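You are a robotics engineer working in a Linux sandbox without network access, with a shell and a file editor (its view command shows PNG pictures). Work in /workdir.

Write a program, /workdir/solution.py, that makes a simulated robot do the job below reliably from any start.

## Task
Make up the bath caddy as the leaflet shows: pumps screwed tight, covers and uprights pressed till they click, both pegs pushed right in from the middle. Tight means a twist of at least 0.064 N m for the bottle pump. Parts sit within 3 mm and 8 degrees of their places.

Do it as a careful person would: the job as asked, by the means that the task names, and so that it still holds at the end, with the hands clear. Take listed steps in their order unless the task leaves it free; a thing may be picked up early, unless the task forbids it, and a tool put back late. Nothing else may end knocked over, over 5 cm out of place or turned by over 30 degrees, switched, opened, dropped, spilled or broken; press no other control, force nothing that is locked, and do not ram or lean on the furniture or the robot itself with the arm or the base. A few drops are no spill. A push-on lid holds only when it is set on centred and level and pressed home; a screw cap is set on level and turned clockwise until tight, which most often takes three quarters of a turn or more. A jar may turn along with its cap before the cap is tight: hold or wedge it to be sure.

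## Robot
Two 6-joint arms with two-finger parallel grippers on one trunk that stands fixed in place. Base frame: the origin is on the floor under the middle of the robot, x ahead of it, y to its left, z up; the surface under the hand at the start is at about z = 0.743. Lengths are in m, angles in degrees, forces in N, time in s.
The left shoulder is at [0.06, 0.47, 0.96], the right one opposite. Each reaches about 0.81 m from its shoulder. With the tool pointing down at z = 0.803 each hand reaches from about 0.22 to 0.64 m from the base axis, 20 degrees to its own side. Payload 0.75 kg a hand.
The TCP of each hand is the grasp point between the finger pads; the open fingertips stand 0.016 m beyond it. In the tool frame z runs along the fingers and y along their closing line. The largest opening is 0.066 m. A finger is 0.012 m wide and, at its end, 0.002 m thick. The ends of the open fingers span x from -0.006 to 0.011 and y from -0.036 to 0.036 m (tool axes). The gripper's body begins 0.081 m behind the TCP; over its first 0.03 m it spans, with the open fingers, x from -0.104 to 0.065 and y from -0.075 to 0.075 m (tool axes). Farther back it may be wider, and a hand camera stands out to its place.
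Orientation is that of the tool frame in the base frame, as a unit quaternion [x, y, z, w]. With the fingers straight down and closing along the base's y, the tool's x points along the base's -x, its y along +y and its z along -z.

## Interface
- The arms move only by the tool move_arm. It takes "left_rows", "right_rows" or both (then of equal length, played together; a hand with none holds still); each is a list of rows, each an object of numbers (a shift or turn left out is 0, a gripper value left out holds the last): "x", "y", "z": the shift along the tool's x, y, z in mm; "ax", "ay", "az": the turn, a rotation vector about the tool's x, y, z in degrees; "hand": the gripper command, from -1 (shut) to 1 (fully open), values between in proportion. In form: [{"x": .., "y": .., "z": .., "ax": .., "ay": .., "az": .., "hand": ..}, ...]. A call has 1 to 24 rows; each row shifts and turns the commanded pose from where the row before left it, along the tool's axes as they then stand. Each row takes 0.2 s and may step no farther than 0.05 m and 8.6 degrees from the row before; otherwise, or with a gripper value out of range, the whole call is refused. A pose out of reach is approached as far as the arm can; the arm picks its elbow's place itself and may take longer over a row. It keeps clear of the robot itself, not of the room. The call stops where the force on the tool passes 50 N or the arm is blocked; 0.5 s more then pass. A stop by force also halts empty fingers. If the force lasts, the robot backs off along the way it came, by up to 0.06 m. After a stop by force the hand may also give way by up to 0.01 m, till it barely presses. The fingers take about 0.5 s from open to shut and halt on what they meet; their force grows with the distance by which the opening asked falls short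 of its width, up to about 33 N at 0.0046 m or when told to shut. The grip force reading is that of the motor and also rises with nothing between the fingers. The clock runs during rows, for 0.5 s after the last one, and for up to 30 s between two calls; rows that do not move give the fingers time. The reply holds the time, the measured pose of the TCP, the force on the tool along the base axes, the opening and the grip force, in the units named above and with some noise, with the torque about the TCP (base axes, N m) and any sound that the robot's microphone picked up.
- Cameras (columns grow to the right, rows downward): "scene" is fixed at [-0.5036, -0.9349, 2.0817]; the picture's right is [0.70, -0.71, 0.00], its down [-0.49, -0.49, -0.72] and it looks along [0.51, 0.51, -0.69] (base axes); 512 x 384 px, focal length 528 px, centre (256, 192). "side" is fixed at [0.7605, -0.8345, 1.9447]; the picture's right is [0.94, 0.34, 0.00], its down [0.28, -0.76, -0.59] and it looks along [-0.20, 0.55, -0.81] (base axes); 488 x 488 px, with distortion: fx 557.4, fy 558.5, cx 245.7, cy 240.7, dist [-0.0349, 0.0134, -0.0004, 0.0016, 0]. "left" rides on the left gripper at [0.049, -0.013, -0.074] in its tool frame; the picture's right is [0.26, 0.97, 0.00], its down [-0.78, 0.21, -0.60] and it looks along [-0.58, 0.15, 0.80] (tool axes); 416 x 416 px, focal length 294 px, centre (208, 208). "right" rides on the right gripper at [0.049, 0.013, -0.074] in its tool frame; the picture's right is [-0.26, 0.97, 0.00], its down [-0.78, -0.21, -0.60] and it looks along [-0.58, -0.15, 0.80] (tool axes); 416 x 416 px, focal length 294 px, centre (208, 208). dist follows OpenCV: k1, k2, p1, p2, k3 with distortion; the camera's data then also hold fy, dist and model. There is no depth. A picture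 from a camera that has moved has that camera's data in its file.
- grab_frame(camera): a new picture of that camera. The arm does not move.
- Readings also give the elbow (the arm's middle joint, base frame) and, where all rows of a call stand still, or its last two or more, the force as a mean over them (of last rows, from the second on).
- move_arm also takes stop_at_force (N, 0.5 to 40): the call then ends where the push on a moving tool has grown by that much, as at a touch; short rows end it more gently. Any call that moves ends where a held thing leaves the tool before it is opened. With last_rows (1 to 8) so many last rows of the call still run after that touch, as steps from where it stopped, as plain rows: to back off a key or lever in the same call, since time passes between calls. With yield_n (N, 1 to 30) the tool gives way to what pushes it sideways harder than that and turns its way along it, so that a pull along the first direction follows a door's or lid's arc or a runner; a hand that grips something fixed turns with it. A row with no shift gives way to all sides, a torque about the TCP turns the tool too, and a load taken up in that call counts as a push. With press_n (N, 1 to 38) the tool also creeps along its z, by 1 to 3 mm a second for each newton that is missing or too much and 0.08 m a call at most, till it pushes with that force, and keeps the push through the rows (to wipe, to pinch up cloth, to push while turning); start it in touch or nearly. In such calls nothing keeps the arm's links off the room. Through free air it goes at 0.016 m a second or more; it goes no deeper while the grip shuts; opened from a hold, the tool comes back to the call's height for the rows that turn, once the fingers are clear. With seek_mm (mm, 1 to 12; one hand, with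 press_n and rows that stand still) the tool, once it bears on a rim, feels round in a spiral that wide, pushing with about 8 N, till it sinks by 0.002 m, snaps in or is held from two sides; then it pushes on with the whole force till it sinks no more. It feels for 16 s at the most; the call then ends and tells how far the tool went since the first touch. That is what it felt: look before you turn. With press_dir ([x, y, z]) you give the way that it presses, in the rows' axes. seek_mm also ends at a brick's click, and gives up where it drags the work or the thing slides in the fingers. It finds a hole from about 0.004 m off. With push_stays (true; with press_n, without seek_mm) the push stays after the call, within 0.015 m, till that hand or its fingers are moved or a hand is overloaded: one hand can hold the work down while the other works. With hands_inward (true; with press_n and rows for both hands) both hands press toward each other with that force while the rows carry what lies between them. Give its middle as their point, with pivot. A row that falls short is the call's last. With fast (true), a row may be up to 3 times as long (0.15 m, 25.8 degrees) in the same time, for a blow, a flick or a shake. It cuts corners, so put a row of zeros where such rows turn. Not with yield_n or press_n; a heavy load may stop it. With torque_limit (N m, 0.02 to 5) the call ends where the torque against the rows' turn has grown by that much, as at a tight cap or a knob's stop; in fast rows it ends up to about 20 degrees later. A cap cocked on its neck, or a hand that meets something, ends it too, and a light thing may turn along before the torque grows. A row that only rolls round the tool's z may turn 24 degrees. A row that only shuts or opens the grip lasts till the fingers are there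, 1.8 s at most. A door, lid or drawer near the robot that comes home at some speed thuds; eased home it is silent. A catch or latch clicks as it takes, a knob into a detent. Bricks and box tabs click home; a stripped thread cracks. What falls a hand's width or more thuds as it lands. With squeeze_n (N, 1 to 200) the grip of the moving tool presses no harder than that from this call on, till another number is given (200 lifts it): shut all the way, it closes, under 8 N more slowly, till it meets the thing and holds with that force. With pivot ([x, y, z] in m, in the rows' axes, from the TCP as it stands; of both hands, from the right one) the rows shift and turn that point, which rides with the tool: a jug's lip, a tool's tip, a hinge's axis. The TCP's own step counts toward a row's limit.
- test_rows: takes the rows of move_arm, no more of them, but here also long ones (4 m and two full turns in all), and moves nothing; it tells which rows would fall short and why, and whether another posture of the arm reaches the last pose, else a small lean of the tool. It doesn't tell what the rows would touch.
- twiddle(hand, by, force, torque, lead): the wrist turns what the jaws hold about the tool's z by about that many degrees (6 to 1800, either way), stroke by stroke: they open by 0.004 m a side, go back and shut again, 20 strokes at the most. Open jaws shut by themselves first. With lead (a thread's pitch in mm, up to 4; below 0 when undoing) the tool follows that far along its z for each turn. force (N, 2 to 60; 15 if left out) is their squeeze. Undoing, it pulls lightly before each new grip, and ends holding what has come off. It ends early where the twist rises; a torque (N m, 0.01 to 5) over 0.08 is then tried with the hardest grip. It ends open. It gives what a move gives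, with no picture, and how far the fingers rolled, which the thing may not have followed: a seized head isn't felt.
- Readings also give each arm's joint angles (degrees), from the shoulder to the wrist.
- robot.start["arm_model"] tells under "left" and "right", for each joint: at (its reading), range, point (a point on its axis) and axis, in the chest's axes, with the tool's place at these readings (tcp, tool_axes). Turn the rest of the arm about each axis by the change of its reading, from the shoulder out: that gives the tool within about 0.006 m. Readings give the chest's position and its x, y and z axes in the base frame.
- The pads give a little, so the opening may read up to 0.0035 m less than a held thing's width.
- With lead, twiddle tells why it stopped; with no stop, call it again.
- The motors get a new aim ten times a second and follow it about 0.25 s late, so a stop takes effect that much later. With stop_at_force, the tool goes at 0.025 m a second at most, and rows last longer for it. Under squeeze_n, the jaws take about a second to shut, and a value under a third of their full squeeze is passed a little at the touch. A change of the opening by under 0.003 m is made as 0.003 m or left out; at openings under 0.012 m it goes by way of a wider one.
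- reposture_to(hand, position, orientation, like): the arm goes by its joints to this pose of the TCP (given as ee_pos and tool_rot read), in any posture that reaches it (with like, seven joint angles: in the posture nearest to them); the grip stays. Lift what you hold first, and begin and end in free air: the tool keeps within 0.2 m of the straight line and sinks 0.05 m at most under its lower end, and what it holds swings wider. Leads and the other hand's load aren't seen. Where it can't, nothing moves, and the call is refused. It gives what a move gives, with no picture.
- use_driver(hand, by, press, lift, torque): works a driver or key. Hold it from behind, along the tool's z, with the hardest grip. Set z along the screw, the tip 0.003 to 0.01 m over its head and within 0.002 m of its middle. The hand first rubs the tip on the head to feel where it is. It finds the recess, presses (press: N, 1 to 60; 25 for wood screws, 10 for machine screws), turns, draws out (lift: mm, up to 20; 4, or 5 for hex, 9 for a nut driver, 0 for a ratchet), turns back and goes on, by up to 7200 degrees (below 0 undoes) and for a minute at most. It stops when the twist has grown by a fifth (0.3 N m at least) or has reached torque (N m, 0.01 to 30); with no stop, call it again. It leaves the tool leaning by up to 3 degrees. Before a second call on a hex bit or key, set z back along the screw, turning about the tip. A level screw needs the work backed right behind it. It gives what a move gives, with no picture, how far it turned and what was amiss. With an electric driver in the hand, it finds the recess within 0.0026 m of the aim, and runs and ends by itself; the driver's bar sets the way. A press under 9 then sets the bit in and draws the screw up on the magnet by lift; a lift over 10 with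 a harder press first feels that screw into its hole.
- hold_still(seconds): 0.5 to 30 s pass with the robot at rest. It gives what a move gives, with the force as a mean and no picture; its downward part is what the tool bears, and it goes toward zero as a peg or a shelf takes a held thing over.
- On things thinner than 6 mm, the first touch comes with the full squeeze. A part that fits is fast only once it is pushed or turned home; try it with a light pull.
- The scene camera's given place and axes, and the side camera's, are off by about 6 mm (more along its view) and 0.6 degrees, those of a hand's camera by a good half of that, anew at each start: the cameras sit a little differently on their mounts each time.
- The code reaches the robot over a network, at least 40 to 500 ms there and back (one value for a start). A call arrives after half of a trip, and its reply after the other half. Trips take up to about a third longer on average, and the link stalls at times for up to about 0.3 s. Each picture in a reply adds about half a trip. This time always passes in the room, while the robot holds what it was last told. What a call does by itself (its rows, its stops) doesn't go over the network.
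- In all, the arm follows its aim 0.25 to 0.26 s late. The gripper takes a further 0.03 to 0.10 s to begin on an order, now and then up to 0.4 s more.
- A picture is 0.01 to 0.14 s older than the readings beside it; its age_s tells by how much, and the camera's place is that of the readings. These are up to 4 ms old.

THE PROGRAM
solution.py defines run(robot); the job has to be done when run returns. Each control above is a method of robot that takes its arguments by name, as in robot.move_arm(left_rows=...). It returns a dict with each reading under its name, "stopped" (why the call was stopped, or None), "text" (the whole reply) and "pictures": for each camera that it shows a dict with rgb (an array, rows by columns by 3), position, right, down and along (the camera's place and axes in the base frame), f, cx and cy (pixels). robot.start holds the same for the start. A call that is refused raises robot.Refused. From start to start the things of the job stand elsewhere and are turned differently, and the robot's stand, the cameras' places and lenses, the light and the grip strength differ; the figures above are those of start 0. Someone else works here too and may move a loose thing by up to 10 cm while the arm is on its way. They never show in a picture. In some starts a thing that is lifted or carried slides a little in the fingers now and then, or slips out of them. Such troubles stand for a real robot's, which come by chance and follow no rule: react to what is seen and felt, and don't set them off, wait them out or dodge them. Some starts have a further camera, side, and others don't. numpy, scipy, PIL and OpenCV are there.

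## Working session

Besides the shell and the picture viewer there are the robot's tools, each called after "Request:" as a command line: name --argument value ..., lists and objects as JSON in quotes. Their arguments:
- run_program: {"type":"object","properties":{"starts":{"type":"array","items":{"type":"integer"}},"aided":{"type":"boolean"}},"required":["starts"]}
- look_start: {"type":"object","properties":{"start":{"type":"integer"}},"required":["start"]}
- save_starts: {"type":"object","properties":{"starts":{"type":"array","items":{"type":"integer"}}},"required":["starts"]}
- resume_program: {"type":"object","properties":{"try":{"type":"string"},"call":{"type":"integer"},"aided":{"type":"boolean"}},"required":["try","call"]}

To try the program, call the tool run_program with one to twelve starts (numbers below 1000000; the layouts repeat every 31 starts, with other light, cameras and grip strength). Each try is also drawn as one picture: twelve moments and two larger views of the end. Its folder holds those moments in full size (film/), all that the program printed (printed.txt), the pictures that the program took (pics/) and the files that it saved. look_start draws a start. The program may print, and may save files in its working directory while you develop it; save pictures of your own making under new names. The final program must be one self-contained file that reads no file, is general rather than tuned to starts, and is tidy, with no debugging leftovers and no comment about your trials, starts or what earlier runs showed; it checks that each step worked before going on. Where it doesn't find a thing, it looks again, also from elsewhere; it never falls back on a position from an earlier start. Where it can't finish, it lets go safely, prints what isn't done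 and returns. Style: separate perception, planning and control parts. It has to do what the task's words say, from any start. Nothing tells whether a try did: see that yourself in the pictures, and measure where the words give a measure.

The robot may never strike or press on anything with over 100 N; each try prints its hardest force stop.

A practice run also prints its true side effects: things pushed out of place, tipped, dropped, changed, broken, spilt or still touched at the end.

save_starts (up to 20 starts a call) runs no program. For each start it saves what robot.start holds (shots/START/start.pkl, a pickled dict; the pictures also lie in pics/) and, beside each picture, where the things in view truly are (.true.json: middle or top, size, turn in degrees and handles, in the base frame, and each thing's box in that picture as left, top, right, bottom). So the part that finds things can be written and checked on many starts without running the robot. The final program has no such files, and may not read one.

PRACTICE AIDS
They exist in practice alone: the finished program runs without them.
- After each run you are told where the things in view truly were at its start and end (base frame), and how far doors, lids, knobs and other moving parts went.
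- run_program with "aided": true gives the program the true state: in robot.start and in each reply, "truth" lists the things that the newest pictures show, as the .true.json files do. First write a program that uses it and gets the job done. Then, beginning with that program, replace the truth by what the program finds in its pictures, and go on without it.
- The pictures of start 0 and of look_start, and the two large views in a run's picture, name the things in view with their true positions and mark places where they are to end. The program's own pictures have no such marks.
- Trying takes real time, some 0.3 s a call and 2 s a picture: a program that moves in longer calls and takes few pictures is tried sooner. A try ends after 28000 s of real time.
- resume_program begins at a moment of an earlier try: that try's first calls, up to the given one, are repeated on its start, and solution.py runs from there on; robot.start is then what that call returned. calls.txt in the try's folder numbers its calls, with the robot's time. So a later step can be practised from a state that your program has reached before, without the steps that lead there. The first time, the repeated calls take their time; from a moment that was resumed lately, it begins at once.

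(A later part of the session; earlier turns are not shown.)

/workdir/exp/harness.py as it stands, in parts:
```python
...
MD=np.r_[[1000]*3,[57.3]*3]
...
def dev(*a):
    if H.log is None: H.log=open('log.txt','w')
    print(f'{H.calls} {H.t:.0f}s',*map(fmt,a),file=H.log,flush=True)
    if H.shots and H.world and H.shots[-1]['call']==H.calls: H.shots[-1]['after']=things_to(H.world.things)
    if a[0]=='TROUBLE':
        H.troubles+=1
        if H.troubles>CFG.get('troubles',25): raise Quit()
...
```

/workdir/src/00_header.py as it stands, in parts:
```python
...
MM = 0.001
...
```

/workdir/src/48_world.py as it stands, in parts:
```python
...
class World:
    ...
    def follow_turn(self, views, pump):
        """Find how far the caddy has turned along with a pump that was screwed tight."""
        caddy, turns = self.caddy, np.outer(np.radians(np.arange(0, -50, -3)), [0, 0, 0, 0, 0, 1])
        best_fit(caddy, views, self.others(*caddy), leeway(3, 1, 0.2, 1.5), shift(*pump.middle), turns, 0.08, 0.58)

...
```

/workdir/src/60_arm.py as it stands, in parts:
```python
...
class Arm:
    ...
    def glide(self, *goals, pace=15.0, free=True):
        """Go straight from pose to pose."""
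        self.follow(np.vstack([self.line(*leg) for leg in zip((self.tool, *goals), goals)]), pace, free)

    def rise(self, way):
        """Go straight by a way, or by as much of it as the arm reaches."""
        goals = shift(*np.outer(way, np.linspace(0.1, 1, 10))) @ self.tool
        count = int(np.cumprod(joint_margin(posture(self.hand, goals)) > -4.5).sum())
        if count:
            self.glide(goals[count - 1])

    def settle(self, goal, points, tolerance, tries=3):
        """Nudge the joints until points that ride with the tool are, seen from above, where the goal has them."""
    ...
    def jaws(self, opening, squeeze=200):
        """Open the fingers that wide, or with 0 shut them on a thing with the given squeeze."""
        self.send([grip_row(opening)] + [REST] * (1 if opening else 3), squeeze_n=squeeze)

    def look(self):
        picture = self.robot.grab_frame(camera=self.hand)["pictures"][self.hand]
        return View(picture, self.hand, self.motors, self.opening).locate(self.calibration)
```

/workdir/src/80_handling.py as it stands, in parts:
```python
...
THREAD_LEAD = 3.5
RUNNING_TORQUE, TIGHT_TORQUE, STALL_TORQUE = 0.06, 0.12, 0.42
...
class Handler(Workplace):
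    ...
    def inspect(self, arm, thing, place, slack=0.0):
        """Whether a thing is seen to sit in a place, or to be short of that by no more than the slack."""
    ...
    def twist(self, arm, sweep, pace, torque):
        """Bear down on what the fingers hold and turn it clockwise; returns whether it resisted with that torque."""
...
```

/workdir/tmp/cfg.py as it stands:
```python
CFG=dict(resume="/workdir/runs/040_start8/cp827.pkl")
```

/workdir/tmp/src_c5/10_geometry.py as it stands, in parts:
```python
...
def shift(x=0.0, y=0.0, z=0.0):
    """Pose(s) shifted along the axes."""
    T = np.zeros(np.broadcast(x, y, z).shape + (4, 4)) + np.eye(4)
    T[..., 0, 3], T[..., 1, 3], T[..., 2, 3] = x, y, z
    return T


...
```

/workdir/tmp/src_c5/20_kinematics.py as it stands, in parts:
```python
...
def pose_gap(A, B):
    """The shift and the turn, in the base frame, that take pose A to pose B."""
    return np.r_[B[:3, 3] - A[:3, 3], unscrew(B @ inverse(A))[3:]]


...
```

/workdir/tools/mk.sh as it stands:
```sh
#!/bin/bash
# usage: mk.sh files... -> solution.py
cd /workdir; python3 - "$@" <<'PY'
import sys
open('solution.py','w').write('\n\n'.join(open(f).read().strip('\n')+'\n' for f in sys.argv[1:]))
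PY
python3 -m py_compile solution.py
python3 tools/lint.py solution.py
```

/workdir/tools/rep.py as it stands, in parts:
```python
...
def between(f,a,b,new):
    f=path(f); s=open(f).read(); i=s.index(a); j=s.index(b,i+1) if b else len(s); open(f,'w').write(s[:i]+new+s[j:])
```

```bash
cd /workdir && cat src/60_arm.py && cat src/35_parts.py
```

```text
# ======================================================================================================
# Control: one arm
# ======================================================================================================

FRICTION = np.array([0.3, 0.6, 0.45, 0.22, 0.15, 0.3])      # degrees by which a moving joint trails its aim
STIFFNESS = np.radians([43, 265, 227, 78, 37, 10.4])        # N m for each degree that it is held back
ROW_AXES = ("x", "y", "z", "ax", "ay", "az")
REST = {"x": 0.0}


def grip_row(opening):
    return {"hand": float(np.clip(2 * opening / FULL_OPENING - 1, -1, 1))}


def eased(hand, aims, pace):
    """Poses, one for each row, that lead through the postures at up to pace mm a row, easing in and out."""
    aims, marks = measure_path(hand, aims, pace, min(7.8, pace / 2))
    for count in itertools.count(1):
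        speeds = np.minimum(np.arange(count, 0, -1) ** 1.5 / 7, np.minimum(np.arange(count) + 0.5, 1))
        if speeds.sum() >= marks[-1]:
            return forward(hand, respace(aims, marks, np.cumsum(speeds) * marks[-1] / speeds.sum()))


class Arm:
    """Moves one tool to where it truly should be, allowing for the joints' give and friction."""

    def __init__(self, robot, hand, calibration):
        self.robot, self.hand, self.calibration = robot, hand, calibration
        self.bias, self.friction = np.zeros(6), FRICTION
        self.load = self.load_pose = None       # the thing in the fingers, and its pose in the tool's frame
        self.grasp = None                       # the tool's pose on that thing as it was planned
        self.lost = None                        # a load that has slipped out
        self.clicks = 0
        self.note(robot.start)
        self.anchor()

    @property
    def tool(self):
        return self.calibration.tool(self.motors)

    @property
    def posture(self):
        return self.motors + joint_step(self.hand, self.motors, forward(self.hand, self.motors), self.tool)

    @property
    def shut(self):
        return self.opening < MM

    @property
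    def torque(self):
        return abs(np.dot(self.reply[f"{self.hand}_wrist_torque"], self.tool[:3, 2]))

    def note(self, reply):
        self.reply = reply
        self.motors, self.opening = read_joints(self.hand, reply), reply[f"{self.hand}_opening"]
        heard = reply["text"].partition("heard:")[2]
        self.clicks += "click" in heard or "snap" in heard
        if self.load:
            self.load.pose = self.tool @ self.load_pose

    def outline(self):
        """Points all over the gripper and its load, in the tool's frame."""
        points = gripper_points(self.opening)
        return np.vstack([points, carry(self.load_pose, self.load.shape.skin)]) if self.load else points

    def aim_for(self, motors, way=0.0):
        """The command that brings the motors to these angles when they come the given way."""
        return motors - droop(self.hand, motors) + self.bias + self.friction * np.clip(way / 0.05, -1, 1)

    def anchor(self, aim=None):
        """Command a posture outright, by default the present one: rows let the command drift, and stops lose it."""
        self.aim, self.adrift = self.aim_for(self.motors) if aim is None else aim, 0
        pose = self.commanded = forward(self.hand, self.aim)
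        try:
            self.note(self.robot.reposture_to(hand=self.hand, position=pose[:3, 3].tolist(),
                                              orientation=Rotation.from_matrix(pose[:3, :3]).as_quat().tolist(),
                                              like=list(self.reply[f"{self.hand}_joint angles"])))
        except self.robot.Refused as refusal:
            print(f"The {self.hand} arm keeps its command: {refusal}")

    def rows_through(self, poses, axes=ROW_AXES):
        """Rows that take the command through the poses, rounded as the robot rounds them."""
        rows = []
        for pose in poses:
            step = unscrew(inverse(self.commanded) @ pose)
            step = np.r_[(step[:3] / MM).round(1), np.degrees(step[3:]).round(2)] * np.isin(ROW_AXES, axes)
            self.commanded = self.commanded @ screw(np.r_[step[:3] * MM, np.radians(step[3:])])
            rows.append(dict(zip(ROW_AXES, step.tolist())))
        return rows

    def play(self, rows, **options):
        """Play rows; returns why they were stopped, or None if they all ran."""
        for first in range(0, len(rows), 24):
            self.note(self.robot.move_arm(**{f"{self.hand}_rows": rows[first:first + 24]}, **options))
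            self.adrift += 1
            if self.reply["stopped"] or "out of reach" in self.reply["text"]:
                reason = self.reply["stopped"] or "out of reach"
                self.anchor()
                return reason
        return None

    def send(self, rows, **options):
        reason = self.play(rows, **options)
        if self.load and (self.shut or "left the tool" in str(reason)):
            self.lost, self.load = self.load, None
            self.jaws(self.opening + 10 * MM)       # the fingers may have shut on something else
            raise Trouble(f"the {self.lost.kind.name} has slipped out of the fingers")
        if reason:
            raise Trouble(f"the {self.hand} arm was stopped ({reason})")

    def command(self, aims, pace, rest=1, opening=None):
        rows = self.rows_through(eased(self.hand, np.vstack([self.aim, *aims]), pace))
        if opening:
            rows[len(rows) // 2].update(grip_row(opening))
        self.aim = aims[-1]
        self.send(rows + [REST] * rest)

    def follow(self, postures, pace=40.0, free=True, opening=None):
        """Pass through the postures; in free air, learn from where the joints come to rest."""
        path = [self.motors] + [self.calibration.motors_for(q) for q in postures]
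        aims = [self.aim_for(motors, motors - before) for before, motors in zip(path, path[1:])]
        self.command(aims, pace, opening=opening)
        if free:
            if self.adrift > 5:
                self.anchor(self.aim)
            way = path[-1] - path[-2]
            self.learn(path[-1], np.sign(way) * (np.abs(way) > 0.05))

    def learn(self, motors, way):
        """Correct the joints' bias and friction by how far the driven ones have missed."""
        miss = np.abs(way) * np.clip(motors - self.motors, -0.4, 0.4)
        self.bias = np.clip(self.bias + 0.15 * miss, -1.2, 1.2)
        self.friction = np.clip(self.friction + 0.1 * miss * way, 0.3 * FRICTION, 2 * FRICTION)

    def line(self, start, goal):
        """Postures on the straight way between two poses."""
        gap = pose_gap(start, goal)
        count = 1 + int(max(np.linalg.norm(gap[:3]) / 0.008, np.linalg.norm(gap[3:]) / 0.05))
        postures = posture(self.hand, blend(start, goal, np.r_[0.15, 1:count + 1] / count))
        if joint_margin(postures[-1]) < -5 or np.abs(postures[-1] - self.motors).max() > 150:
            raise Trouble(f"the {self.hand} arm does not reach")
        return postures[joint_margin(postures) > -99]

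    def glide(self, *goals, pace=15.0, free=True):
        """Go straight from pose to pose."""
        self.follow(np.vstack([self.line(*leg) for leg in zip((self.tool, *goals), goals)]), pace, free)

    def rise(self, way):
        """Go straight by a way, or by as much of it as the arm reaches."""
        goals = shift(*np.outer(way, np.linspace(0.1, 1, 10))) @ self.tool
        count = int(np.cumprod(joint_margin(posture(self.hand, goals)) > -4.5).sum())
        if count:
            self.glide(goals[count - 1])

    def settle(self, goal, points, tolerance, tries=3):
        """Nudge the joints until points that ride with the tool are, seen from above, where the goal has them."""
        motors = self.calibration.motors_for(self.line(goal, goal)[-1])
        for _ in range(tries):
            miss = (carry(self.tool, points) - carry(goal, points)) * [1, 1, 0.4]
            if np.linalg.norm(miss, axis=-1).max() < tolerance:
                break
            way = motors - self.motors
            way = np.sign(way) * (np.abs(way) > [0.03, 0.06, 0.05, 0.06, 0.06, 0.1])
            self.command([self.aim_for(motors, way)], 5.0)
            self.learn(motors, way)

    def bear_down(self, pose, force):
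        """Push straight down with a force on what the fingertips touch at that pose, by aiming beyond it."""
        motors = self.calibration.motors_for(self.line(pose, pose)[-1])
        push = -force * UP
        torque = np.degrees(jacobian(self.hand, motors)).T @ np.r_[push, np.cross(pose[:3, 2] * FINGERTIP, push)]
        self.command([self.aim_for(motors, torque) + torque / STIFFNESS], 5.0, rest=2)

    def relax(self):
        self.command([self.aim_for(self.motors)], 10.0, rest=0)

    def roll(self, angle, pace, lead=0.0, **options):
        """Roll the tool clockwise about its z, advancing lead mm a turn; returns why that was stopped, or None."""
        angles = np.linspace(0, angle, int(abs(angle) / pace) + 2)[1:]
        poses = self.commanded @ turn("z", angles) @ shift(z=lead * MM * angles / 360)
        rolled = self.aim + [0, 0, 0, 0, 0, angle]
        self.aim = rolled + joint_step(self.hand, rolled, forward(self.hand, rolled), poses[-1])
        return self.play(self.rows_through(poses, ("z", "az")), **options)

    def jaws(self, opening, squeeze=200):
        """Open the fingers that wide, or with 0 shut them on a thing with the given squeeze."""
        self.send([grip_row(opening)] + [REST] * (1 if opening else 3), squeeze_n=squeeze)

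    def look(self):
        picture = self.robot.grab_frame(camera=self.hand)["pictures"][self.hand]
        return View(picture, self.hand, self.motors, self.opening).locate(self.calibration)
# ======================================================================================================
# The kit, drawn in millimetres at its nominal size; each part's z points up as it sits in the caddy
# ======================================================================================================

@dataclass(eq=False)
class Rest:
    """A way in which a thing can lie or stand."""
    attitude: np.ndarray = field(default_factory=shift)
    period: float = 360     # it looks the same again after this turn about the vertical; 0 if it is round
    lift: float = 0         # height of its lowest point over the table
    hidden: float = 0       # height up to which a rack may hide it
    firm: bool = True       # whether a flat face fixes its height and tilt


@dataclass(eq=False)
class Pinch:
    """A place where the fingers can take a thing."""
    point: tuple
    axis: str               # the thing's axis along which the fingers close
    width: float
    cost: float = 0.0
    spin: float = 0.0       # turn of that axis about the thing's z
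    sunk: bool = False      # whether the fingers reach it through pockets


@dataclass(eq=False)
class Kind:
    """A sort of thing: how it looks, how it can lie and how it is held."""
    name: str
    shape: Shape
    colours: tuple
    period: float           # it is the same again after this turn about its z; 0 if it is round
    rests: tuple
    pinches: tuple = ()
    squeeze: float = 200


@dataclass(eq=False)
class Thing:
    kind: Kind
    pose: np.ndarray
    rest: Rest = None
    score: float = 0.0      # how well the pictures last bore it out
    place: "Place" = None   # where it sits, once it is part of the caddy

    @property
    def shape(self):
        return self.kind.shape

    @property
    def middle(self):
        return carry(self.pose, self.shape.middle)

    @property
    def corners(self):
        return carry(self.pose, self.shape.corners)

    def distance(self, points):
        return self.shape.distance(carry(inverse(self.pose), points))


def alike(kind, pose):
    """The poses in which a thing fills the same space in the same way."""
    return pose @ turn("z", np.arange(0, 360, kind.period or 15))


def solid(name, *solids, pose=np.eye(4)):
    """A thing that is known by its outline alone."""
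    return Thing(Kind(name, Shape(solids, pitch=500), (), 360, ()), pose)


RACK_COLOURS = ("wood", "brown", "orange", "yellow")
LOOKS = {"yellow": ("yellow", "wood", "orange"), "orange": ("orange", "yellow")}     # what a colour may pass for


def base_kind():
    rims = [rim(0, 0, 49.8, 9.5, 26)]
    for s in (-1, 1):
        rims += [rim(108 * s, 0, 13, 27, 26), rim(0, 38 * s, 51.8, 29.7, 26)]
        rims += [rim(62 * s, 38 * t, 43.8, 43.8, 26) for t in (-1, 1)]
    shape = Shape([block(256.3, 140.3, (0, 28))], rims, 6)
    return Kind("base", shape, ("wood",), 360, (Rest(period=180),), (Pinch((0, 0, 19), "y", 46.3, sunk=True),))


def pump_rack_kind():
    holes = [rim(x, 0, 9.5, 9.5, 66) for _, x in SLOTS["pump rack"]]
    shape = Shape([block(250.5, 36.2, (0, 66))], holes, 6)
    return Kind("pump rack", shape, RACK_COLOURS, 180, (Rest(period=180),))


def token_rack_kind():
    slots = [rim(-85, 0, 14.5, 28.4, 25.5), rim(-20, 0, 14.5, 28.4, 25.5), rim(65, 0, 52, 12.4, 25.5)]
    shape = Shape([block(230.3, 52.2, (0, 25.7))], slots, 6)
    return Kind("token rack", shape, RACK_COLOURS, 360, (Rest(),))


def token_kind():
    shape = Shape([np.vstack([block(48, 8, (0, 58)), block(2, 8, (58, 69.7))])], pitch=3)
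    rests = (Rest(period=180, lift=4, hidden=28, firm=False), Rest(turn("x", 90)))
    pinches = (Pinch((0, 0, 52), "y", 8), Pinch((0, 0, 44), "x", 48, 1.0), Pinch((0, 5, 44), "x", 48, 1.6))
    return Kind("token", shape, ("orange", "yellow", "brown", "red", "wood"), 180, rests, pinches)


def soap_kind(colour):
    rests = (Rest(period=180), Rest(turn("x", 90), 180), Rest(turn("y", 90), 180))
    pinches = (Pinch((0, 0, 44), "y", 28), *(Pinch((x, 0, 49), "y", 28, 2) for x in (-16, 16)),
               Pinch((0, 0, 44), "x", 49.8, 0.4), *(Pinch((0, y, 51), "x", 49.8, 2.4) for y in (-6, 6)))
    return Kind(f"{colour} soap", Shape([block(49.8, 28, (0, 59.4))]), LOOKS.get(colour, (colour,)), 180, rests, pinches, 18)


def bottle_kind(colour):
    shape = Shape([block(41, 41, (0, 65.7)), drum(31.5, 65.7, 73.7), drum(18.4, 73.7, 87.8)], [circle(12.2, 87.8)])
    pinches = (Pinch((0, 0, 52), "y", 42), Pinch((0, 0, 60), "y", 42, 0.5),
               *(Pinch((0, 0, 83), "y", 18.4, 2.0, spin) for spin in range(0, 90, 15)))
    return Kind(f"{colour} bottle", shape, LOOKS.get(colour, (colour,)), 90, (Rest(period=90), Rest(turn("x", 90))), pinches, 18)


def pump_kind():
    shape = Shape([drum(4.2, 0, 59), drum(26.4, 59, 76.2), drum(8.2, 76.2, 83), drum(16, 83, 97.2)], pitch=3)
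    rests = (Rest(period=0, lift=6.5, hidden=66, firm=False), Rest(turn("y", 91), firm=False),
             Rest(turn("y", 104), firm=False))
    pinches = (Pinch((0, 0, 68.5), "y", 26), Pinch((0, 0, 72), "y", 26, 0.4),
               *(Pinch((0, 0, z), "y", 4.2, 4.5 - z / 20) for z in (8, 25, 42)))
    return Kind("pump", shape, ("white",), 0, rests, pinches, 18)


def cover_kind():
    rests = (Rest(period=0), Rest(turn("y", 90), 180))
    pinches = tuple(Pinch((0, 0, z), "y", 38.2, cost) for z, cost in ((36, 0), (24, 0.4), (11, 1.5)))
    return Kind("cover", Shape([drum(38.6, 0, 50.4)]), ("white",), 0, rests, pinches, 7)


def upright_kind():
    hole = [np.c_[np.full(4, 5.8 * s), rim(0, 163.6, 9.5, 9.3, 0)[::s, :2]] for s in (-1, 1)]
    shape = Shape([block(11.7, 26.1, (0, 22)), block(15.8, 34.2, (22, 147)), block(11.6, 24.2, (147, 176.5))], hole, 3)
    rests = (Rest(turn("y", 90)), Rest(period=180, hidden=28, firm=False), Rest(turn("x", 90)))
    pinches = (*(Pinch((0, 0, z), "y", 34, abs(z - 110) / 50) for z in (35, 62, 90, 115, 137)),
               *(Pinch((0, 0, z), "x", 16, (130 - z) / 50) for z in (35, 65, 100, 130)),
               Pinch((0, 0, 10), "y", 26, 3), Pinch((0, 0, 165), "y", 24, 2))
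    return Kind("upright", shape, ("wood",), 180, rests, pinches)


def handle_kind():
    slots = [rim(108 * s, 0, 13.4, 25.2, 11.8) for s in (-1, 1)]
    pinches = tuple(Pinch((x, 0, 6.5), "y", 38, abs(x) / 30) for x in (0, -25, 25))
    return Kind("handle", Shape([block(260, 38, (0, 11.8))], slots, 5), ("brown",), 180, (Rest(period=180),), pinches)


def peg_kind():
    shank = np.vstack([block((0, 18.3), 8.1, (0, 8)), block((18.3, 24.9), 4.1, (0, 4))])
    shape = Shape([block((-21.8, 0), 13.9, (0, 16.2)), shank], pitch=2)
    rests = (Rest(), Rest(turn("x", 90)), Rest(turn("x", -90)), Rest(turn("x", 180)))
    return Kind("peg", shape, ("red", "pink"), 360, rests, (Pinch((-14, 0, 11), "y", 14), Pinch((-12, 0, 8), "z", 16.2)))


SLOTS = {"pump rack": [("pump", 65.2 * i) for i in (-1.5, -0.5, 0.5, 1.5)],
         "token rack": [("upright", -85), ("upright", -20), ("token", 65)]}
KINDS = {kind.name: kind for kind in (
    base_kind(), pump_rack_kind(), token_rack_kind(), handle_kind(),
    *map(bottle_kind, ("yellow", "green", "pink", "blue")), *map(soap_kind, ("black", "orange")),
    upright_kind(), token_kind(), peg_kind(), cover_kind(), pump_kind())}
COUNT = {"upright": 2, "peg": 2, "pump": 4, "cover": 4}


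@dataclass(eq=False)
class Place:
    """Where the leaflet puts a part: x runs along the base to the right, y to its back."""
    part: str
    position: tuple
    gates: tuple            # heights over the landing at which the part has to enter something on its way down
    host: str = "base"      # what it goes into or onto
    fastening: str = ""
    spin: float = 0
    proud: float = 0        # how much higher it lands than it sits once it is screwed or pressed home
    short: float = 0        # how far back along its own x it lands, to be slid home from there

    def __str__(self):
        x, y, _ = np.sign(self.position).astype(int)
        return " ".join(filter(None, [("", "back", "front")[y], ("", "right", "left")[x], self.part]))

    @property
    def slack(self):
        """How far, along its own axes, the part may be short of its seat for its fastening to take it home."""
        return np.array([-20, 0, 0] if self.short else [0, 0, 6.5 * bool(self.fastening)]) * MM

    def seat(self, scale):
        return shift(*np.array(self.position) * MM * scale) @ turn("z", self.spin)

    def rise(self, scale):
        """From how high over its landing the part comes straight down."""
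        return (max(self.gates, default=18) * scale + 18) * MM


BOTTLE_POCKETS = {"blue": (-62, 38), "pink": (62, 38), "green": (-62, -38), "yellow": (62, -38)}
LEAFLET = (
    [Place("token", (0, 0, 6.3), (22,))],
    [Place("black soap", (0, -38, 6.3), (22,)), Place("orange soap", (0, 38, 6.3), (22,))],
    [Place(f"{colour} bottle", (*pocket, 6.3), (22,)) for colour, pocket in BOTTLE_POCKETS.items()],
    [Place("pump", (*pocket, 21), (67, 8), "bottle", "screw", proud=6) for pocket in BOTTLE_POCKETS.values()],
    [Place("cover", (*pocket, 74.2), (43, 22), "bottle", "press", proud=0.8) for pocket in BOTTLE_POCKETS.values()],
    [Place("upright", (108 * s, 0, 6), (21,), "base", "press", proud=1) for s in (-1, 1)],
    [Place("handle", (0, 0, 153), (30,), "upright")],
    [Place("peg", (102.2 * s, 0, 164.8), (), "upright", "squeeze", spin=90 - 90 * s, short=31) for s in (-1, 1)],
)


def finger_solids(opening):
    """The two fingers in the tool frame (mm), for an opening in metres."""
    sections = [block(x, y, (z, z)) for x, y, z in (
        ((-1.5, 8.5), (0, 1.2), 16.6), ((-17, 16.5), (3.5, 19.5), -24), ((-26, 29), (5.5, 26), -44),
        ((-29, 29), (5.5, 26), -56), ((-22, 22), (5.5, 26), -73))]
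    pieces = [np.vstack(pair) + [0, opening / MM / 2, 0] for pair in zip(sections, sections[1:])]
    return [piece * [1, s, 1] for piece in pieces for s in (-1, 1)]
```

```bash
cd /workdir && cat src/90_task.py && cat exp/strokes.py && python exp/strokes.py 04 | cut -c1-260 | head -60
```

```text
# ======================================================================================================
# The task
# ======================================================================================================

TRIES, MOST_PUSHES = 8, 12
AWKWARD = 7                 # the cost of a hold that is used only if no better one can be brought about


class Job(Handler):
    """Follows the leaflet step by step, and recovers when a step goes wrong."""

    def __init__(self, robot, world):
        super().__init__(robot, world)
        self.setbacks = (Trouble, robot.Refused)
        self.finished, self.pushes = set(), Counter()
        self.under_way = None       # the part that was last moved toward a place

    def persist(self, tries, action, *arguments):
        """Try an action until it says that it is done; returns whether it came to that."""
        for _ in range(tries):
            try:
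                self.tidy_up()
                if action(*arguments):
                    return True
            except self.setbacks as setback:
                print(f"Trying again: {setback}.")
                dev("TROUBLE", setback) #DEV
        return False

    def tidy_up(self):
        """Get the hands empty and clear, and the scene known."""
        world = self.world
        for arm in self.arms.values():
            if arm.lost:
                world.lose(arm.lost)
                arm.lost = None
            self.back_out(arm)
            thing = arm.load
            if thing:
                self.put_down(arm, plan_unloading(world, arm))
                world.doubts.append(thing.middle)
        self.clear_doubts()

    def get_bearings(self):
        if self.world.mat: return True #DEV
        self.survey()
        base = self.world.base
        base.pose = max(base.pose @ turn("z", [0, 180]), key=lambda pose: pose[0, 0] - pose[1, 0])
        return True

    def carry_out(self, move, place=None):
        """Pick a thing up and put it in its place, or else down on the table; returns the arm if it was placed."""
        thing, take = move.thing, move.take
        dev("MOVE", thing.kind.name, take.hand, take.grasp, "final" if move.final else "via", "cost", take.cost, move.cost, "at", thing.middle / MM, "tilt", angle_between(take.tool[:3, 2], -UP), "q", take.posture.round()) #DEV
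        self.world.failures[thing.kind, take.hand, take.grasp] += 1
        arm, placing = self.pick(thing, take), place and move.final
        if placing:
            self.insert(arm, place)
        else:
            self.put_down(arm, move.destination)
        self.world.failures[thing.kind, take.hand, take.grasp] -= 1
        return arm if placing else None

    def clear_away(self, things, coming):
        """Move one of the things to a spot that the coming ones leave free."""
        move = next(filter(None, (plan_clearing(self.world, thing, coming) for thing in things)), None)
        if move:
            self.carry_out(move)
        return bool(move)

    def station_base(self):
        """One move toward having the base where the hands can do everything at it; True once it is there."""
        world, base = self.world, self.world.base
        stations, takes = stations_for_base(world), takes_of(world, base) or takes_of(world, base, skewed=True)
        for pose, blockers in stations:
            if np.array_equal(pose, base.pose):
                return True
            leaves = holds(world, base.kind, pose, TABLE_RISE)
            if best_pair(takes, leaves)[0] < least_cost(takes) + 4:
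                if not blockers:
                    cost, take, _ = best_pair(takes, leaves)
                    self.carry_out(Move(base, take, pose, cost, False))
                    return False
                if self.clear_away(blockers, [Thing(base.kind, pose)]):
                    return False
        raise Trouble("there is no room for the base within reach")

    def fetch_early(self):
        """One move toward having no part where the filled caddy would hem it in; True once there is none."""
        world = self.world
        return not any(self.draw_in([thing]) or self.clear_away([thing], world.parts_before(thing))
                       for thing in world.loose if will_be_hemmed_in(world, thing))

    def plan_filling(self, place):
        """The best move that brings some loose part toward a place, or None."""
        world = self.world
        for skewed in (False, True):
            choices = {thing: takes_of(world, thing, skewed) for thing in world.spares(place)}
            order = {thing: least_cost(takes) - 9 * (thing is self.under_way) for thing, takes in choices.items()}
            if place.part == "upright":         # a standing upright may bar the way to the other one
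                order = {thing: order[thing] - 100 * reach_to(thing.middle) for thing in order}
            for thing, takes in sorted(choices.items(), key=lambda choice: order[choice[0]]):
                move = takes and plan_move(world, thing, takes, world.landing(place), place.rise(world.scale))
                if move:
                    return move
        return None

    def draw_in(self, things, bearable=AWKWARD):
        """Push one of the things toward the open if taking it where it lies costs more than is bearable."""
        world = self.world
        for thing in things:
            if least_cost(takes_of(world, thing)) > bearable and self.pushes[thing.kind] < MOST_PUSHES:
                push = plan_push(world, thing)
                if push:
                    self.pushes[thing.kind] += 1
                    self.push(thing, push)
                    return True
        return False

    def make_way(self, place):
        """Clear away something that keeps the fingers from a place or from a part for it."""
        world = self.world
        for thing in world.spares(place):
            for found in (holds(world, thing.kind, thing.pose, pick_rise(thing)),
                          holds(world, thing.kind, world.landing(place), place.rise(world.scale)),
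                          skewed_holds(world, thing, pick_rise(thing))):
                if self.clear_away(*in_the_way(world, thing, found)):
                    return True
        return False

    def fill(self, place):
        """One move toward having the right part in a place; True once it is there."""
        world = self.world
        if world.occupant(place):
            return True
        for thing in world.spares(place):
            if sits_at(thing, world.nearest_seat(place, thing.pose, place.slack)):
                return self.accept(self.take_turn(nearer_hand(thing.middle)), thing, place)
        while self.draw_in(world.spares(place)):
            self.tidy_up()
        move = self.plan_filling(place)
        if (not move or move.take.cost > AWKWARD) and self.make_way(place):
            return False
        if not move:
            if world.lacking(KINDS[place.part]):
                self.search()
            elif not self.draw_in(world.spares(place), 0):
                world.doubts += [thing.middle for thing in world.spares(place)]
                dev("TROUBLE", "no plan") #DEV
            return False
        self.under_way, clicks = move.thing, self.arms[move.take.hand].clicks
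        arm = self.carry_out(move, place)
        return bool(arm) and self.accept(arm, move.thing, place, arm.clicks > clicks)

    def accept(self, arm, thing, place, clicked=False):
        """Count a thing as part of the caddy, provided that it is seen to sit in its place."""
        thing.rest = Rest(firm=False)
        if not self.inspect(arm, thing, place, place.slack):
            raise Trouble(f"the {place} does not sit right")
        thing.place = place
        if not place.fastening or (place.fastening == "press" and clicked):
            self.finished.add(place)
        return True

    def complete(self, place):
        """Fill a place and fasten its part; True once both are done."""
        if self.fill(place) and place not in self.finished:
            fasten = {"screw": self.screw_tight, "press": self.press_home, "squeeze": self.squeeze_home}[place.fastening]
            if not fasten(self.world.occupant(place)):
                raise Trouble(f"the {place} is not fast yet")
            self.finished.add(place)
        return place in self.finished

    def make_up_caddy(self):
        if not self.persist(3, self.get_bearings):
            return
        checkpoint(self, "survey") #DEV
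        if len(self.world.caddy) == 1:
            self.persist(12, self.station_base)
            self.persist(TRIES, self.fetch_early)
        for step in LEAFLET:
            for place in step * 2:
                if place not in self.finished:
                    checkpoint(self, place) #DEV
                    self.persist(TRIES, self.complete, place)
            if not self.finished.issuperset(step):
                return

    def withdraw(self):
        for arm in self.arms.values():
            self.park(arm)
        return True


def run(robot):
    job = Job(robot, World(robot.start))
    job.make_up_caddy()
    job.persist(4, job.withdraw)
    undone = [str(place) for step in LEAFLET for place in step if place not in job.finished]
    print("Not done: " + ", ".join(undone) + "." if undone else "The caddy is made up.")
import glob,sys
for f in sorted(sum((glob.glob(f'runs/{p}*/log.txt') for p in sys.argv[1:]),[])):
    out=[];z0=None
    for l in open(f):
        w=l.replace('[',' ').replace(']',' ').split()
        if len(w)<3: continue
        if w[2]=='inspect' and w[3]!='more':
            if out and out[-1].endswith('T'): out[-1]+=' z'+w[-1]+'\n   '
            z0=w[-1]
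        if w[2]=='grip': g=w[5]
        if w[2]=='stroke': out.append((f'z{z0} ' if w[3]==w[4] else '')+f"({g}>{w[9]}){float(w[3]):.0f}"+('T' if w[6]=='True' else 's' if w[5]=='True' else ''))
    print(f.split('/')[1][9:],' '.join(out).rstrip())
10 z6.1 (0.1>-2.4)319 (-2.3>-5)318 (0.4>0)42s (-0>-0.2)12T z0.3
    z4.6 (0.9>-1.7)318 (0.1>-2.6)318 (-0.8>-1.7)43s (-0.8>-0.8)12T z0.4
    z5.7 (-1.5>-5.1)318 (0.7>-2)318 (0>-0.2)45s (0.6>0.4)7T z0.3
    z6.1 (1.8>-1.9)318 (1.4>-1.6)318 (0.2>-0.2)56s (-0.5>-0.6)2T z0.1
48 z6.2 (0.2>-2.4)318 (-0.2>-3.2)319 (-0.2>-0.6)25s (-0.4>-0.5)1T z0.3
    z4.8 (0.7>-2.1)318 (0.6>-2.2)318 (0.6>0.3)25s (-0.1>-0.4)2T z-0.1
    z6.5 (-0.2>-3.4)317 (-0.2>-2.8)317 (0.4>-0.1)27s (-0.8>-0.9)2T z0.5
    z5.5 (0.7>-2.2)319 (0.9>-1.8)318 (0.7>0.4)24s (0.4>0.3)2T z0.6
5 z4.6 (-1.6>-3.4)318 (-1.4>-2.3)274s (-0.7>-0.8)2T z0.3
    z3.2 (0.4>-2.1)318 (0.3>-2.2)275s (-0.7>-0.7)1T z0.6
    z4.4 (-1.2>-3.6)318 (-0.7>-2.8)254s (-1.1>-1.5)21T z1.4
    z5.4 (-0.3>-3)318 (-0.3>-2.5)268s (-0.2>-0.3)6T z0.6
6 z6.7 (0.8>-2)318 (1.9>-1.9)318 (0.2>-1.2)188s (-0.3>-0.4)8T z0.5
    z6.6 (0.8>-1.9)318 (0.4>-2)318 (-0.7>0.6)116s (-0.2>0.4)32 (-0.5>-0.9)42s (-0.2>0.4)5T z0.6
    z6.2 (-0.6>-3.2)318 (0.1>-2.4)318 (-0.5>-1.7)192s (-0.5>-0.6)4T z-0.2
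    z6.7 (0.4>-2.3)318 (0.5>-2.3)318 (-0.9>-2.1)116s (-1.7>-1.9)21T z1.2
8 z4.3 (-0.2>-4.7)319 (-0.3>-3.5)246s (1.9>0.3)33 (-0>-0.6)19s (1.4>-1.6)19T z0
    z5.6 (0.5>-2.5)318 (0.9>-2.8)296s (1.2>-1.4)23T z-0.1
    z3.8 (-0.1>-3.1)318 (-0>-3.3)245s (-1.9>-2.3)33 (0.7>-0.1)26s (-1.1>-2.5)9T z0
    z4.4 (0.4>-4.7)318 (-1.1>-2.9)105s (-1.6>-1.7)31T z0.4
9 z6.1 (0.7>-2.1)318 (1.2>-1.7)308s (1.2>0.9)10T z-0
    z5.6 (-0>-3.1)318 (-0.7>-4.2)318s (-0.6>-1)2T z-0.4
    z5.2 (-0.8>-4)318 (-1.1>-4.3)309s (-0.3>-0.6)8T z-0.1
    z6 (-0.7>-3.6)319 (-0.4>-4)318 (0.1>-0.7)3s (1.3>1.1)2T z-0
8 
```

```bash
cd /workdir && grep -E " (twist|stroke|grip) " runs/040_start8/log.txt | cut -c1-130 | head -75; echo; cat tmp/x.py; cut -c1-150 runs/041_start8/log.txt | head -60
```

```text
505 958s grip [0.6 -0.3 -0.2 -0.1 -0.1 -0.1] 23.4
507 968s twist 0.07 [0.8 -2.2 12] 0.00
509 975s twist 0.10 [-2.6 2 10.8] -0.30
511 985s twist 0.12 [2.3 -1.9 13.9] -0.30
513 996s twist 0.06 [-1.8 1.2 9.4] -0.30
514 997s stroke 318.9 318.9 False False [-0.3 0.8 -4.7] 23.1
517 1003s grip [0.1 -0.2 -0.3 -0.1 0 -0.2] 23.8
519 1014s twist 0.10 [4.7 -5.8 11.9] 0.00
521 1024s twist 0.14 [-4.1 4.1 10.6] 0.00
523 1030s twist 0.24 [-3.1 3.1 10.1] 0.00
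526 1033s twist 0.01 [3.7 -3.5 -1] 0.00
527 1034s stroke 245.5 564.4 True False [0.1 1.3 -3.5] 23.8
532 1042s grip [0.1 -1.1 1.9 -0.2 -0 -0.1] 23.4
534 1054s twist 0.14 [-5.7 4.9 7.8] 0.00
535 1055s stroke 32.7 597.1 False False [-1 -0.7 0.3] 23.4
539 1061s grip [0.7 0.2 -0 -0.1 0 0.1] 23.1
542 1068s twist 0.05 [5.3 -5.3 0.1] 0.30
543 1068s stroke 18.8 615.9 True False [-0.4 -0.5 -0.6] 23.4
547 1073s grip [0.5 -0 1.4 0.1 -0 0.1] 23.8
550 1083s twist 0.00 [5 -6.5 0] -0.40
551 1084s stroke 19.4 635.3 True True [-0.5 0.5 -1.6] 23.4
624 1227s grip [-0.2 1.5 0.5 0.4 -0.2 -0.1] 23.1
626 1236s twist 0.11 [0.8 0.3 10.3] 0.00
628 1246s twist 0.07 [1.5 0.5 9.7] 0.00
630 1255s twist 0.12 [-3.4 -5.2 9.7] 0.00
632 1266s twist 0.13 [-4.5 -4.4 9.1] 0.00
633 1267s stroke 317.8 317.8 False False [-0.7 1.1 -2.5] 23.1
638 1277s grip [-0.1 0.5 0.9 0.2 0.1 -0] 23.8
640 1287s twist 0.16 [-2.4 -2.4 9.1] 0.00
642 1296s twist 0.11 [2.3 2.1 10.5] 0.00
644 1306s twist 0.12 [5.9 5 11.6] 0.00
647 1315s twist 0.12 [-5.6 -6.1 1.3] 0.00
648 1316s stroke 295.9 613.6 True False [-1 0.9 -2.8] 23.8
652 1324s grip [-0.4 -0.5 1.2 -0.1 0.1 0.1] 23.8
655 1334s twist 0.04 [-5.8 -6.6 -1.1] -0.40
656 1334s stroke 22.8 636.5 True True [-2.2 0.2 -1.4] 23.4
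712 1432s grip [-0.9 1.6 -0.1 0.1 0.1 0.2] 23.4
714 1441s twist 0.07 [1.6 -3.5 9] 0.00
716 1450s twist 0.12 [2.7 -3.3 11.7] 0.00
718 1460s twist 0.01 [-4.8 5.7 12.2] 0.00
720 1471s twist 0.05 [1.6 -2.8 12.3] 0.00
721 1473s stroke 318.5 318.5 False False [-0.8 0.8 -3.1] 23.4
724 1479s grip [-1.1 0.6 -0 0.4 0.2 -0.1] 23.8
726 1490s twist 0.05 [1.8 -2.4 12.3] 0.00
728 1497s twist 0.07 [-3.9 3.6 9.7] 0.00
730 1505s twist 0.08 [-2.3 2.5 12.7] 0.00
733 1508s twist 0.05 [-3.2 4.9 1.1] 0.00
734 1509s stroke 245.4 563.9 True False [0.3 0 -3.3] 23.8
737 1515s grip [-0.3 -0.3 -1.9 0.9 0.3 -0.2] 23.4
739 1523s twist 0.13 [3.7 -4.7 14] 0.00
740 1525s stroke 32.8 596.7 False False [0.2 -0.4 -2.3] 23.4
744 1530s grip [0.7 0.5 0.7 -0.2 0 0.4] 23.4
747 1538s twist 0.01 [-3.1 2.7 -0.2] 0.00
748 1539s stroke 25.9 622.7 True False [0.2 1.4 -0.1] 23.4
752 1544s grip [-0.1 0.3 -1.1 0.1 0.2 0.2] 23.8
755 1550s twist 0.04 [-2.4 3.7 -1.2] 0.00
756 1551s stroke 9.31 632.0 True True [0.3 1.2 -2.5] 23.8
798 1628s grip [-0.7 0 0.4 0.1 -0.1 -0] 23.4
800 1640s twist 0.06 [-1.9 -3.8 9.2] 0.00
802 1650s twist 0.18 [1 -0.8 11.2] 0.00
804 1659s twist 0.16 [0.5 -0.4 11.2] 0.00
806 1669s twist 0.14 [-1.5 -2.5 12.4] 0.00
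807 1670s stroke 317.9 317.9 False False [0.5 0 -4.7] 23.4
810 1677s grip [0.8 0.8 -1.1 0.2 -0 -0.2] 23.8
812 1688s twist 0.14 [-1.7 -3.1 9.5] 0.00
815 1693s twist 0.01 [-2.1 -3.7 -0.1] 0.00
816 1694s stroke 105.0 422.9 True False [0.2 -0.7 -2.9] 23.8
819 1698s grip [-0 -0.3 -1.6 0.1 0.3 -0.4] 23.4
822 1712s twist 0.06 [-4 -3.7 -0.6] -0.30
823 1712s stroke 31.0 453.8 True True [0.7 -0 -1.7] 23.1

def experiment(job):
    w=job.world
    for name in ('front right pump','front left pump'):
        pump=w.occupant([p for p in PLACES if str(p)==name][0])
        hold,sweep=plan_stroke(w,pump); arm=job.approach(hold)
        def truth():
            r=arm.robot.grab_frame(camera=arm.hand); T=r['truth']; T=T if isinstance(T,list) else T['things']
            T=[t for t in T if 'centre' in t and np.linalg.norm(np.array(t['centre'][:2])-pump.middle[:2])<0.01]
            return ' '.join(f"{t['name'][-4:]} {t['centre'][2]} y{t['yaw']:.0f} t{t.get('tilt')} {t.get('foot_top_z')}" for t in T)
        dev(name,truth())
        grip=hold.tool; arm.glide(shift(z=0.04)@grip,grip,pace=12.0); arm.settle(grip,np.zeros(3),MM); arm.jaws(0); dev('shut',arm.opening/MM,truth())
        arm.bear_down(arm.tool,8); r0=arm.motors[5]
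        for i in range(9 if 'right' in name else 3):
            arm.roll(25,3,3.5); dev('roll',arm.motors[5]-r0,'torque',arm.torque,'lag',arm.aim[5]-arm.motors[5],arm.opening/MM,truth())
        arm.relax(); arm.jaws(hold.opening); arm.rise(hold.way_up); dev(truth())
    raise Quit()
Job.make_up_caddy=experiment
832 1722s front right pump ttle 0.78 y173 t0 [0.738, 0.822] pump 0.801 y-160 t0 [0.754, 0.848]
838 1731s shut 23.1 ttle 0.78 y173 t0 [0.738, 0.822] pump 0.801 y-160 t0 [0.754, 0.848]
841 1736s roll 24.4 torque 0.11 lag 0.60 23.1 ttle 0.78 y173 t0 [0.738, 0.822] pump 0.801 y176 t0 [0.754, 0.847]
843 1738s roll 49.2 torque 0.14 lag 0.80 23.1 ttle 0.78 y172 t0 [0.738, 0.822] pump 0.8 y151 t0 [0.754, 0.847]
845 1740s roll 74.4 torque 0.13 lag 0.56 23.1 ttle 0.78 y172 t0 [0.738, 0.822] pump 0.8 y126 t0 [0.753, 0.847]
847 1743s roll 98.9 torque 0.36 lag 1.09 23.1 ttle 0.78 y170 t0 [0.738, 0.822] pump 0.8 y104 t0 [0.753, 0.847]
849 1746s roll 123.6 torque 0.37 lag 1.36 23.1 ttle 0.78 y170 t0 [0.738, 0.822] pump 0.8 y79 t0 [0.753, 0.847]
851 1748s roll 148.7 torque 0.44 lag 1.25 23.1 ttle 0.78 y170 t0 [0.738, 0.822] pump 0.8 y55 t0 [0.753, 0.846]
853 1750s roll 173.6 torque 0.58 lag 1.36 23.1 ttle 0.78 y170 t0 [0.738, 0.822] pump 0.799 y34 t0 [0.753, 0.846]
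855 1753s roll 199.6 torque 0.19 lag 0.38 22.7 ttle 0.78 y170 t0 [0.738, 0.822] pump 0.799 y20 t0 [0.753, 0.846]
857 1756s roll 224.3 torque 0.31 lag 0.65 20.6 ttle 0.78 y170 t0 [0.738, 0.822] pump 0.799 y20 t0 [0.752, 0.846]
862 1761s ttle 0.78 y172 t0 [0.738, 0.822] pump 0.799 y23 t0 [0.753, 0.846]
866 1771s front left pump ttle 0.78 y-99 t0 [0.738, 0.822] pump 0.799 y-52 t0 [0.753, 0.846]
870 1776s shut 23.4 ttle 0.78 y-99 t0 [0.738, 0.822] pump 0.799 y-52 t0 [0.753, 0.846]
873 1780s roll 24.1 torque 0.38 lag 0.95 23.4 ttle 0.78 y-100 t0 [0.738, 0.822] pump 0.799 y-52 t0 [0.753, 0.846]
875 1783s roll 49.4 torque 0.25 lag 0.62 23.4 ttle 0.78 y-100 t0 [0.738, 0.822] pump 0.799 y-52 t0 [0.753, 0.846]
877 1785s roll 74.0 torque 0.33 lag 1.06 21.7 ttle 0.78 y-100 t0 [0.738, 0.822] pump 0.8 y-52 t0 [0.753, 0.846]
882 1791s ttle 0.78 y-99 t0 [0.738, 0.822] pump 0.799 y-51 t0 [0.753, 0.846]
```

```bash
cd /workdir && tools/ed <<'E'
rep('54_','[0, 0, 61 * MM * world.scale]','[0, 0, 65.5 * MM * world.scale]')
rep('80_','''THREAD_LEAD = 3.5
''','''THREAD_LEAD, LONGEST_THREAD = 3.5, 1150                                     # millimetres a turn, and degrees
''')
between('80_','''        turned, snug, tight = 0.0, False, False''','''    def squeeze_home''','''        turned, snug, stalls = 0.0, False, 0
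        arm.glide(shift(z=0.04) @ grip, grip, pace=12.0)
        for _ in range(24):
            arm.settle(grip, np.zeros(3), MM)
            arm.jaws(0)
            roll, gripped, firmly = arm.motors[5], abs(arm.opening - hold.width) < 3 * MM, snug
            dev("grip", pose_gap(grip, arm.tool) * MD, arm.opening / MM) #DEV
            snug = gripped and self.twist(arm, *((33, 1.5, TIGHT_TORQUE) if firmly else (sweep, 4, RUNNING_TORQUE)))
            stroke = arm.motors[5] - roll
            turned += stroke
            stalls += (snug and stroke < 15) * (1 + firmly)     # only resistance from the outset is the thread's own
            tight = stalls > 1 or turned > LONGEST_THREAD       # beyond that, the hardest grip slips on the collar
            dev("stroke", stroke, turned, snug, tight, pose_gap(grip, arm.tool)[:3] / MM, arm.opening / MM) #DEV
            arm.jaws(hold.opening)
            if tight or not gripped:
                break
            grip = shift(z=max(-THREAD_LEAD * MM * stroke / 360, lowest - grip[2, 3])) @ grip
            arm.roll(-stroke, 22)
        arm.rise(hold.way_up)
        world.follow_turn([self.look(arm)], pump)
        return self.inspect(arm, pump, pump.place) and tight

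''')
E
ls runs/040_start8/*.pkl; grep -n "checkpoint\|CHECK" runs/040_start8/log.txt | head -30; cat tools/dev.sh; cat tools/devhead.py 2>/dev/null | head -70; ls tools
```

```text
runs/040_start8/cp1078.pkl
runs/040_start8/cp112.pkl
runs/040_start8/cp1290.pkl
runs/040_start8/cp1326.pkl
runs/040_start8/cp1357.pkl
runs/040_start8/cp1420.pkl
runs/040_start8/cp1464.pkl
runs/040_start8/cp147.pkl
runs/040_start8/cp171.pkl
runs/040_start8/cp195.pkl
runs/040_start8/cp322.pkl
runs/040_start8/cp348.pkl
runs/040_start8/cp386.pkl
runs/040_start8/cp413.pkl
runs/040_start8/cp466.pkl
runs/040_start8/cp555.pkl
runs/040_start8/cp660.pkl
runs/040_start8/cp760.pkl
runs/040_start8/cp827.pkl
runs/040_start8/cp864.pkl
runs/040_start8/cp918.pkl
runs/040_start8/cp945.pkl
runs/040_start8/ctl.pkl
runs/040_start8/shots.pkl
runs/040_start8/world.pkl
#!/bin/bash
# usage: dev.sh 'dict(resume=..., stop=[...], troubles=..)' [extra file]
cd /workdir; echo "CFG=${1:-dict()}" > tmp/cfg.py; tools/mk.sh src/*.py exp/state.py tmp/cfg.py exp/harness.py $2
brief
dev.sh
ed
film
lg
lint.py
ls_truth.py
mk.sh
mont.py
pecks
plans
rep.py
truth.py
two
```

```bash
cd /workdir && tools/ed <<'E'
rep('80_','''            stalls += (snug and stroke < 15) * (1 + firmly)     # only resistance from the outset is the thread's own
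''','''            stalled = snug and stroke < 15                      # resistance that comes later may be mere rubbing
            stalls = stalls * (stroke < 45) + stalled * (1 + firmly)
''')
E
ls runs/040_start6 | head -40 | tr '\n' ' '; echo; grep -H "TROUBLE" runs/0{36,37,38,40}*/log.txt | sed 's/runs\///; s/\/log.txt//' | cut -c1-110 | grep -E "moved|not where" | head -50; cat exp/harness.py
```

```text
calls.txt cp1099.pkl cp113.pkl cp1208.pkl cp169.pkl cp198.pkl cp255.pkl cp278.pkl cp299.pkl cp321.pkl cp358.pkl cp383.pkl cp492.pkl cp594.pkl cp691.pkl cp794.pkl cp836.pkl cp877.pkl cp913.pkl cp951.pkl ctl.pkl film film.png log.txt pics printed.txt shots.pkl solution.py world.pkl 
036_start23:674 1427s TROUBLE the caddy is not where it was
036_start23:754 1603s TROUBLE things have moved at the cover
036_start23:990 2116s TROUBLE the caddy is not where it was
036_start24:572 1268s TROUBLE things have moved at the pump
036_start25:524 1134s TROUBLE things have moved at the pump
036_start25:763 1624s TROUBLE things have moved at the pump
036_start25:841 1787s TROUBLE things have moved at the cover
036_start26:177 373s TROUBLE things have moved at the base
036_start27:396 825s TROUBLE things have moved at the pump
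036_start28:434 1007s TROUBLE things have moved at the pump
036_start28:603 1393s TROUBLE things have moved at the pump
036_start28:926 2184s TROUBLE things have moved at the upright
037_start30:940 1973s TROUBLE things have moved at the pump
037_start37:759 1561s TROUBLE the caddy is not where it was
037_start37:828 1704s TROUBLE the cover is not where it was put
037_start37:875 1801s TROUBLE the cover is not where it was put
037_start37:921 1893s TROUBLE the cover is not where it was put
037_start37:972 2001s TROUBLE the cover is not where it was put
037_start37:1001 2066s TROUBLE the caddy is not where it was
037_start37:1074 2239s TROUBLE the cover is not where it was put
037_start37:1105 2312s TROUBLE the caddy is not where it was
037_start37:1161 2436s TROUBLE the caddy is not where it was
037_start37:1310 2750s TROUBLE things have moved at the cover
037_start49:703 1378s TROUBLE things have moved at the pump
037_start50:255 505s TROUBLE the caddy is not where it was
038_start2:730 1664s TROUBLE things have moved at the cover
038_start3:487 996s TROUBLE the caddy is not where it was
038_start3:526 1073s TROUBLE the caddy is not where it was
038_start3:563 1137s TROUBLE the caddy is not where it was
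038_start3:678 1366s TROUBLE the caddy is not where it was
038_start3:736 1485s TROUBLE things have moved at the pump
038_start3:816 1640s TROUBLE the caddy is not where it was
038_start3:855 1724s TROUBLE the caddy is not where it was
038_start3:913 1835s TROUBLE things have moved at the pump
038_start4:723 1576s TROUBLE things have moved at the pump
038_start7:472 1077s TROUBLE things have moved at the pump
038_start7:1084 2367s TROUBLE things have moved at the upright
040_start48:637 1431s TROUBLE things have moved at the pump
040_start48:758 1718s TROUBLE things have moved at the cover
040_start5:523 1139s TROUBLE things have moved at the pump
040_start5:525 1142s TROUBLE things have moved at the pump
040_start5:527 1146s TROUBLE things have moved at the pump
040_start5:530 1156s TROUBLE things have moved at the pump
040_start8:265 504s TROUBLE the orange soap is not where it was put
040_start8:1360 2754s TROUBLE things have moved at the peg
040_start9:397 835s TROUBLE things have moved at the pump
040_start9:647 1462s TROUBLE things have moved at the pump
040_start9:1142 2496s TROUBLE the caddy is not where it was
import time,os,traceback
np.set_printoptions(precision=1,suppress=True,linewidth=250)
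MD=np.r_[[1000]*3,[57.3]*3]
class H: calls=0; t=0; log=None; world=None; shots=[]; troubles=0; t0=time.time()
class Quit(Exception): pass
def fmt(a):
    if isinstance(a,(float,np.floating)): return '%.2f'%a if abs(a)<10 else '%.1f'%a
    if isinstance(a,(tuple,list,np.ndarray)): return '['+' '.join(('%.1f'%x).replace('.0','') for x in np.ravel(a))+']'
    return str(a)
def dev(*a):
    if H.log is None: H.log=open('log.txt','w')
    print(f'{H.calls} {H.t:.0f}s',*map(fmt,a),file=H.log,flush=True)
    if H.shots and H.world and H.shots[-1]['call']==H.calls: H.shots[-1]['after']=things_to(H.world.things)
    if a[0]=='TROUBLE':
        H.troubles+=1
        if H.troubles>CFG.get('troubles',25): raise Quit()
class Spy:
    def __init__(s,r): s.r=r; s.start=r.start; s.Refused=r.Refused
    def __getattr__(s,n):
        def f(**k):
            H.calls+=1; r=getattr(s.r,n)(**k); H.t=r.get('time',H.t)
            x=[l for l in r['text'].split('\n') if l and not l.startswith(('time','left','right','chest','stops so far'))]
            if n!='grab_frame' and (x or r['stopped']): dev('   >>',' | '.join(x).replace('; the commanded pose is now the measured one','')[:200])
            return r
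        return f
_look=Arm.look
def look_(s):
    v=_look(s); H.shots.append(dict(call=H.calls,hand=s.hand,motors=s.motors,opening=s.opening,before=things_to(H.world.things),load=H.world.things.index(s.load) if s.load else None)); v.call=H.calls; return v
Arm.look=look_
_cmd=Arm.command; H.ctl=[]
def cmd_(s,aims,pace,**k):
    e=dict(h=s.hand,a0=s.aim.copy(),m0=s.motors,aims=np.array(aims),bias=s.bias.copy(),fr=s.friction.copy(),pace=pace,who=[f.name for f in traceback.extract_stack(limit=5)][:-1],load=s.load.kind.name if s.load else '',call=H.calls)
    _cmd(s,aims,pace,**k); H.ctl.append(dict(e,m=s.motors))
Arm.command=cmd_
def checkpoint(job,tag):
    dev('=====',tag,'cpu %.0f real %.0f'%(time.process_time(),time.time()-H.t0))
    world_to(job.world,f'cp{H.calls}.pkl',finished=[PLACES.index(p) for p in job.finished],ctl={h:(a.bias,a.friction) for h,a in job.arms.items()},calls=H.calls)
    if tag=='survey': world_to(job.world,'world.pkl',views=[[v.call for v in g] for g in getattr(job,'views',())]); dev(' '.join(f'{t.kind.name[:3]}{t.score*100:.0f}' for t in job.world.things),'k',job.world.scale,'lack',str([k for k in KINDS if job.world.lacking(KINDS[k])]))
    if str(tag) in CFG.get('stop',()): raise Quit()
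def run(robot):
    robot=Spy(robot); cp=CFG.get('resume')
    H.world=w=world_from(cp) if cp else World(robot.start)
    if cp: H.calls=w.extra['calls']
    job=Job(robot,w)
    if cp:
        job.finished={PLACES[i] for i in w.extra['finished']}
        for h in w.extra.get('ctl',()): job.arms[h].bias,job.arms[h].friction=w.extra['ctl'][h]
    try:
        job.make_up_caddy(); checkpoint(job,'end'); job.persist(4,job.withdraw)
    except Quit: pass
    except Exception: print(traceback.format_exc()[-700:]); dev(traceback.format_exc())
    finally: pickle.dump(H.shots,open('shots.pkl','wb')); pickle.dump(H.ctl,open('ctl.pkl','wb'))
    print('done',len(job.finished),'of 20; troubles',H.troubles,'cpu %.0f'%time.process_time())
def print(*a,**k):
    import builtins
    if not str(a[0]).startswith('Trying'): builtins.print(*a,**k)
```

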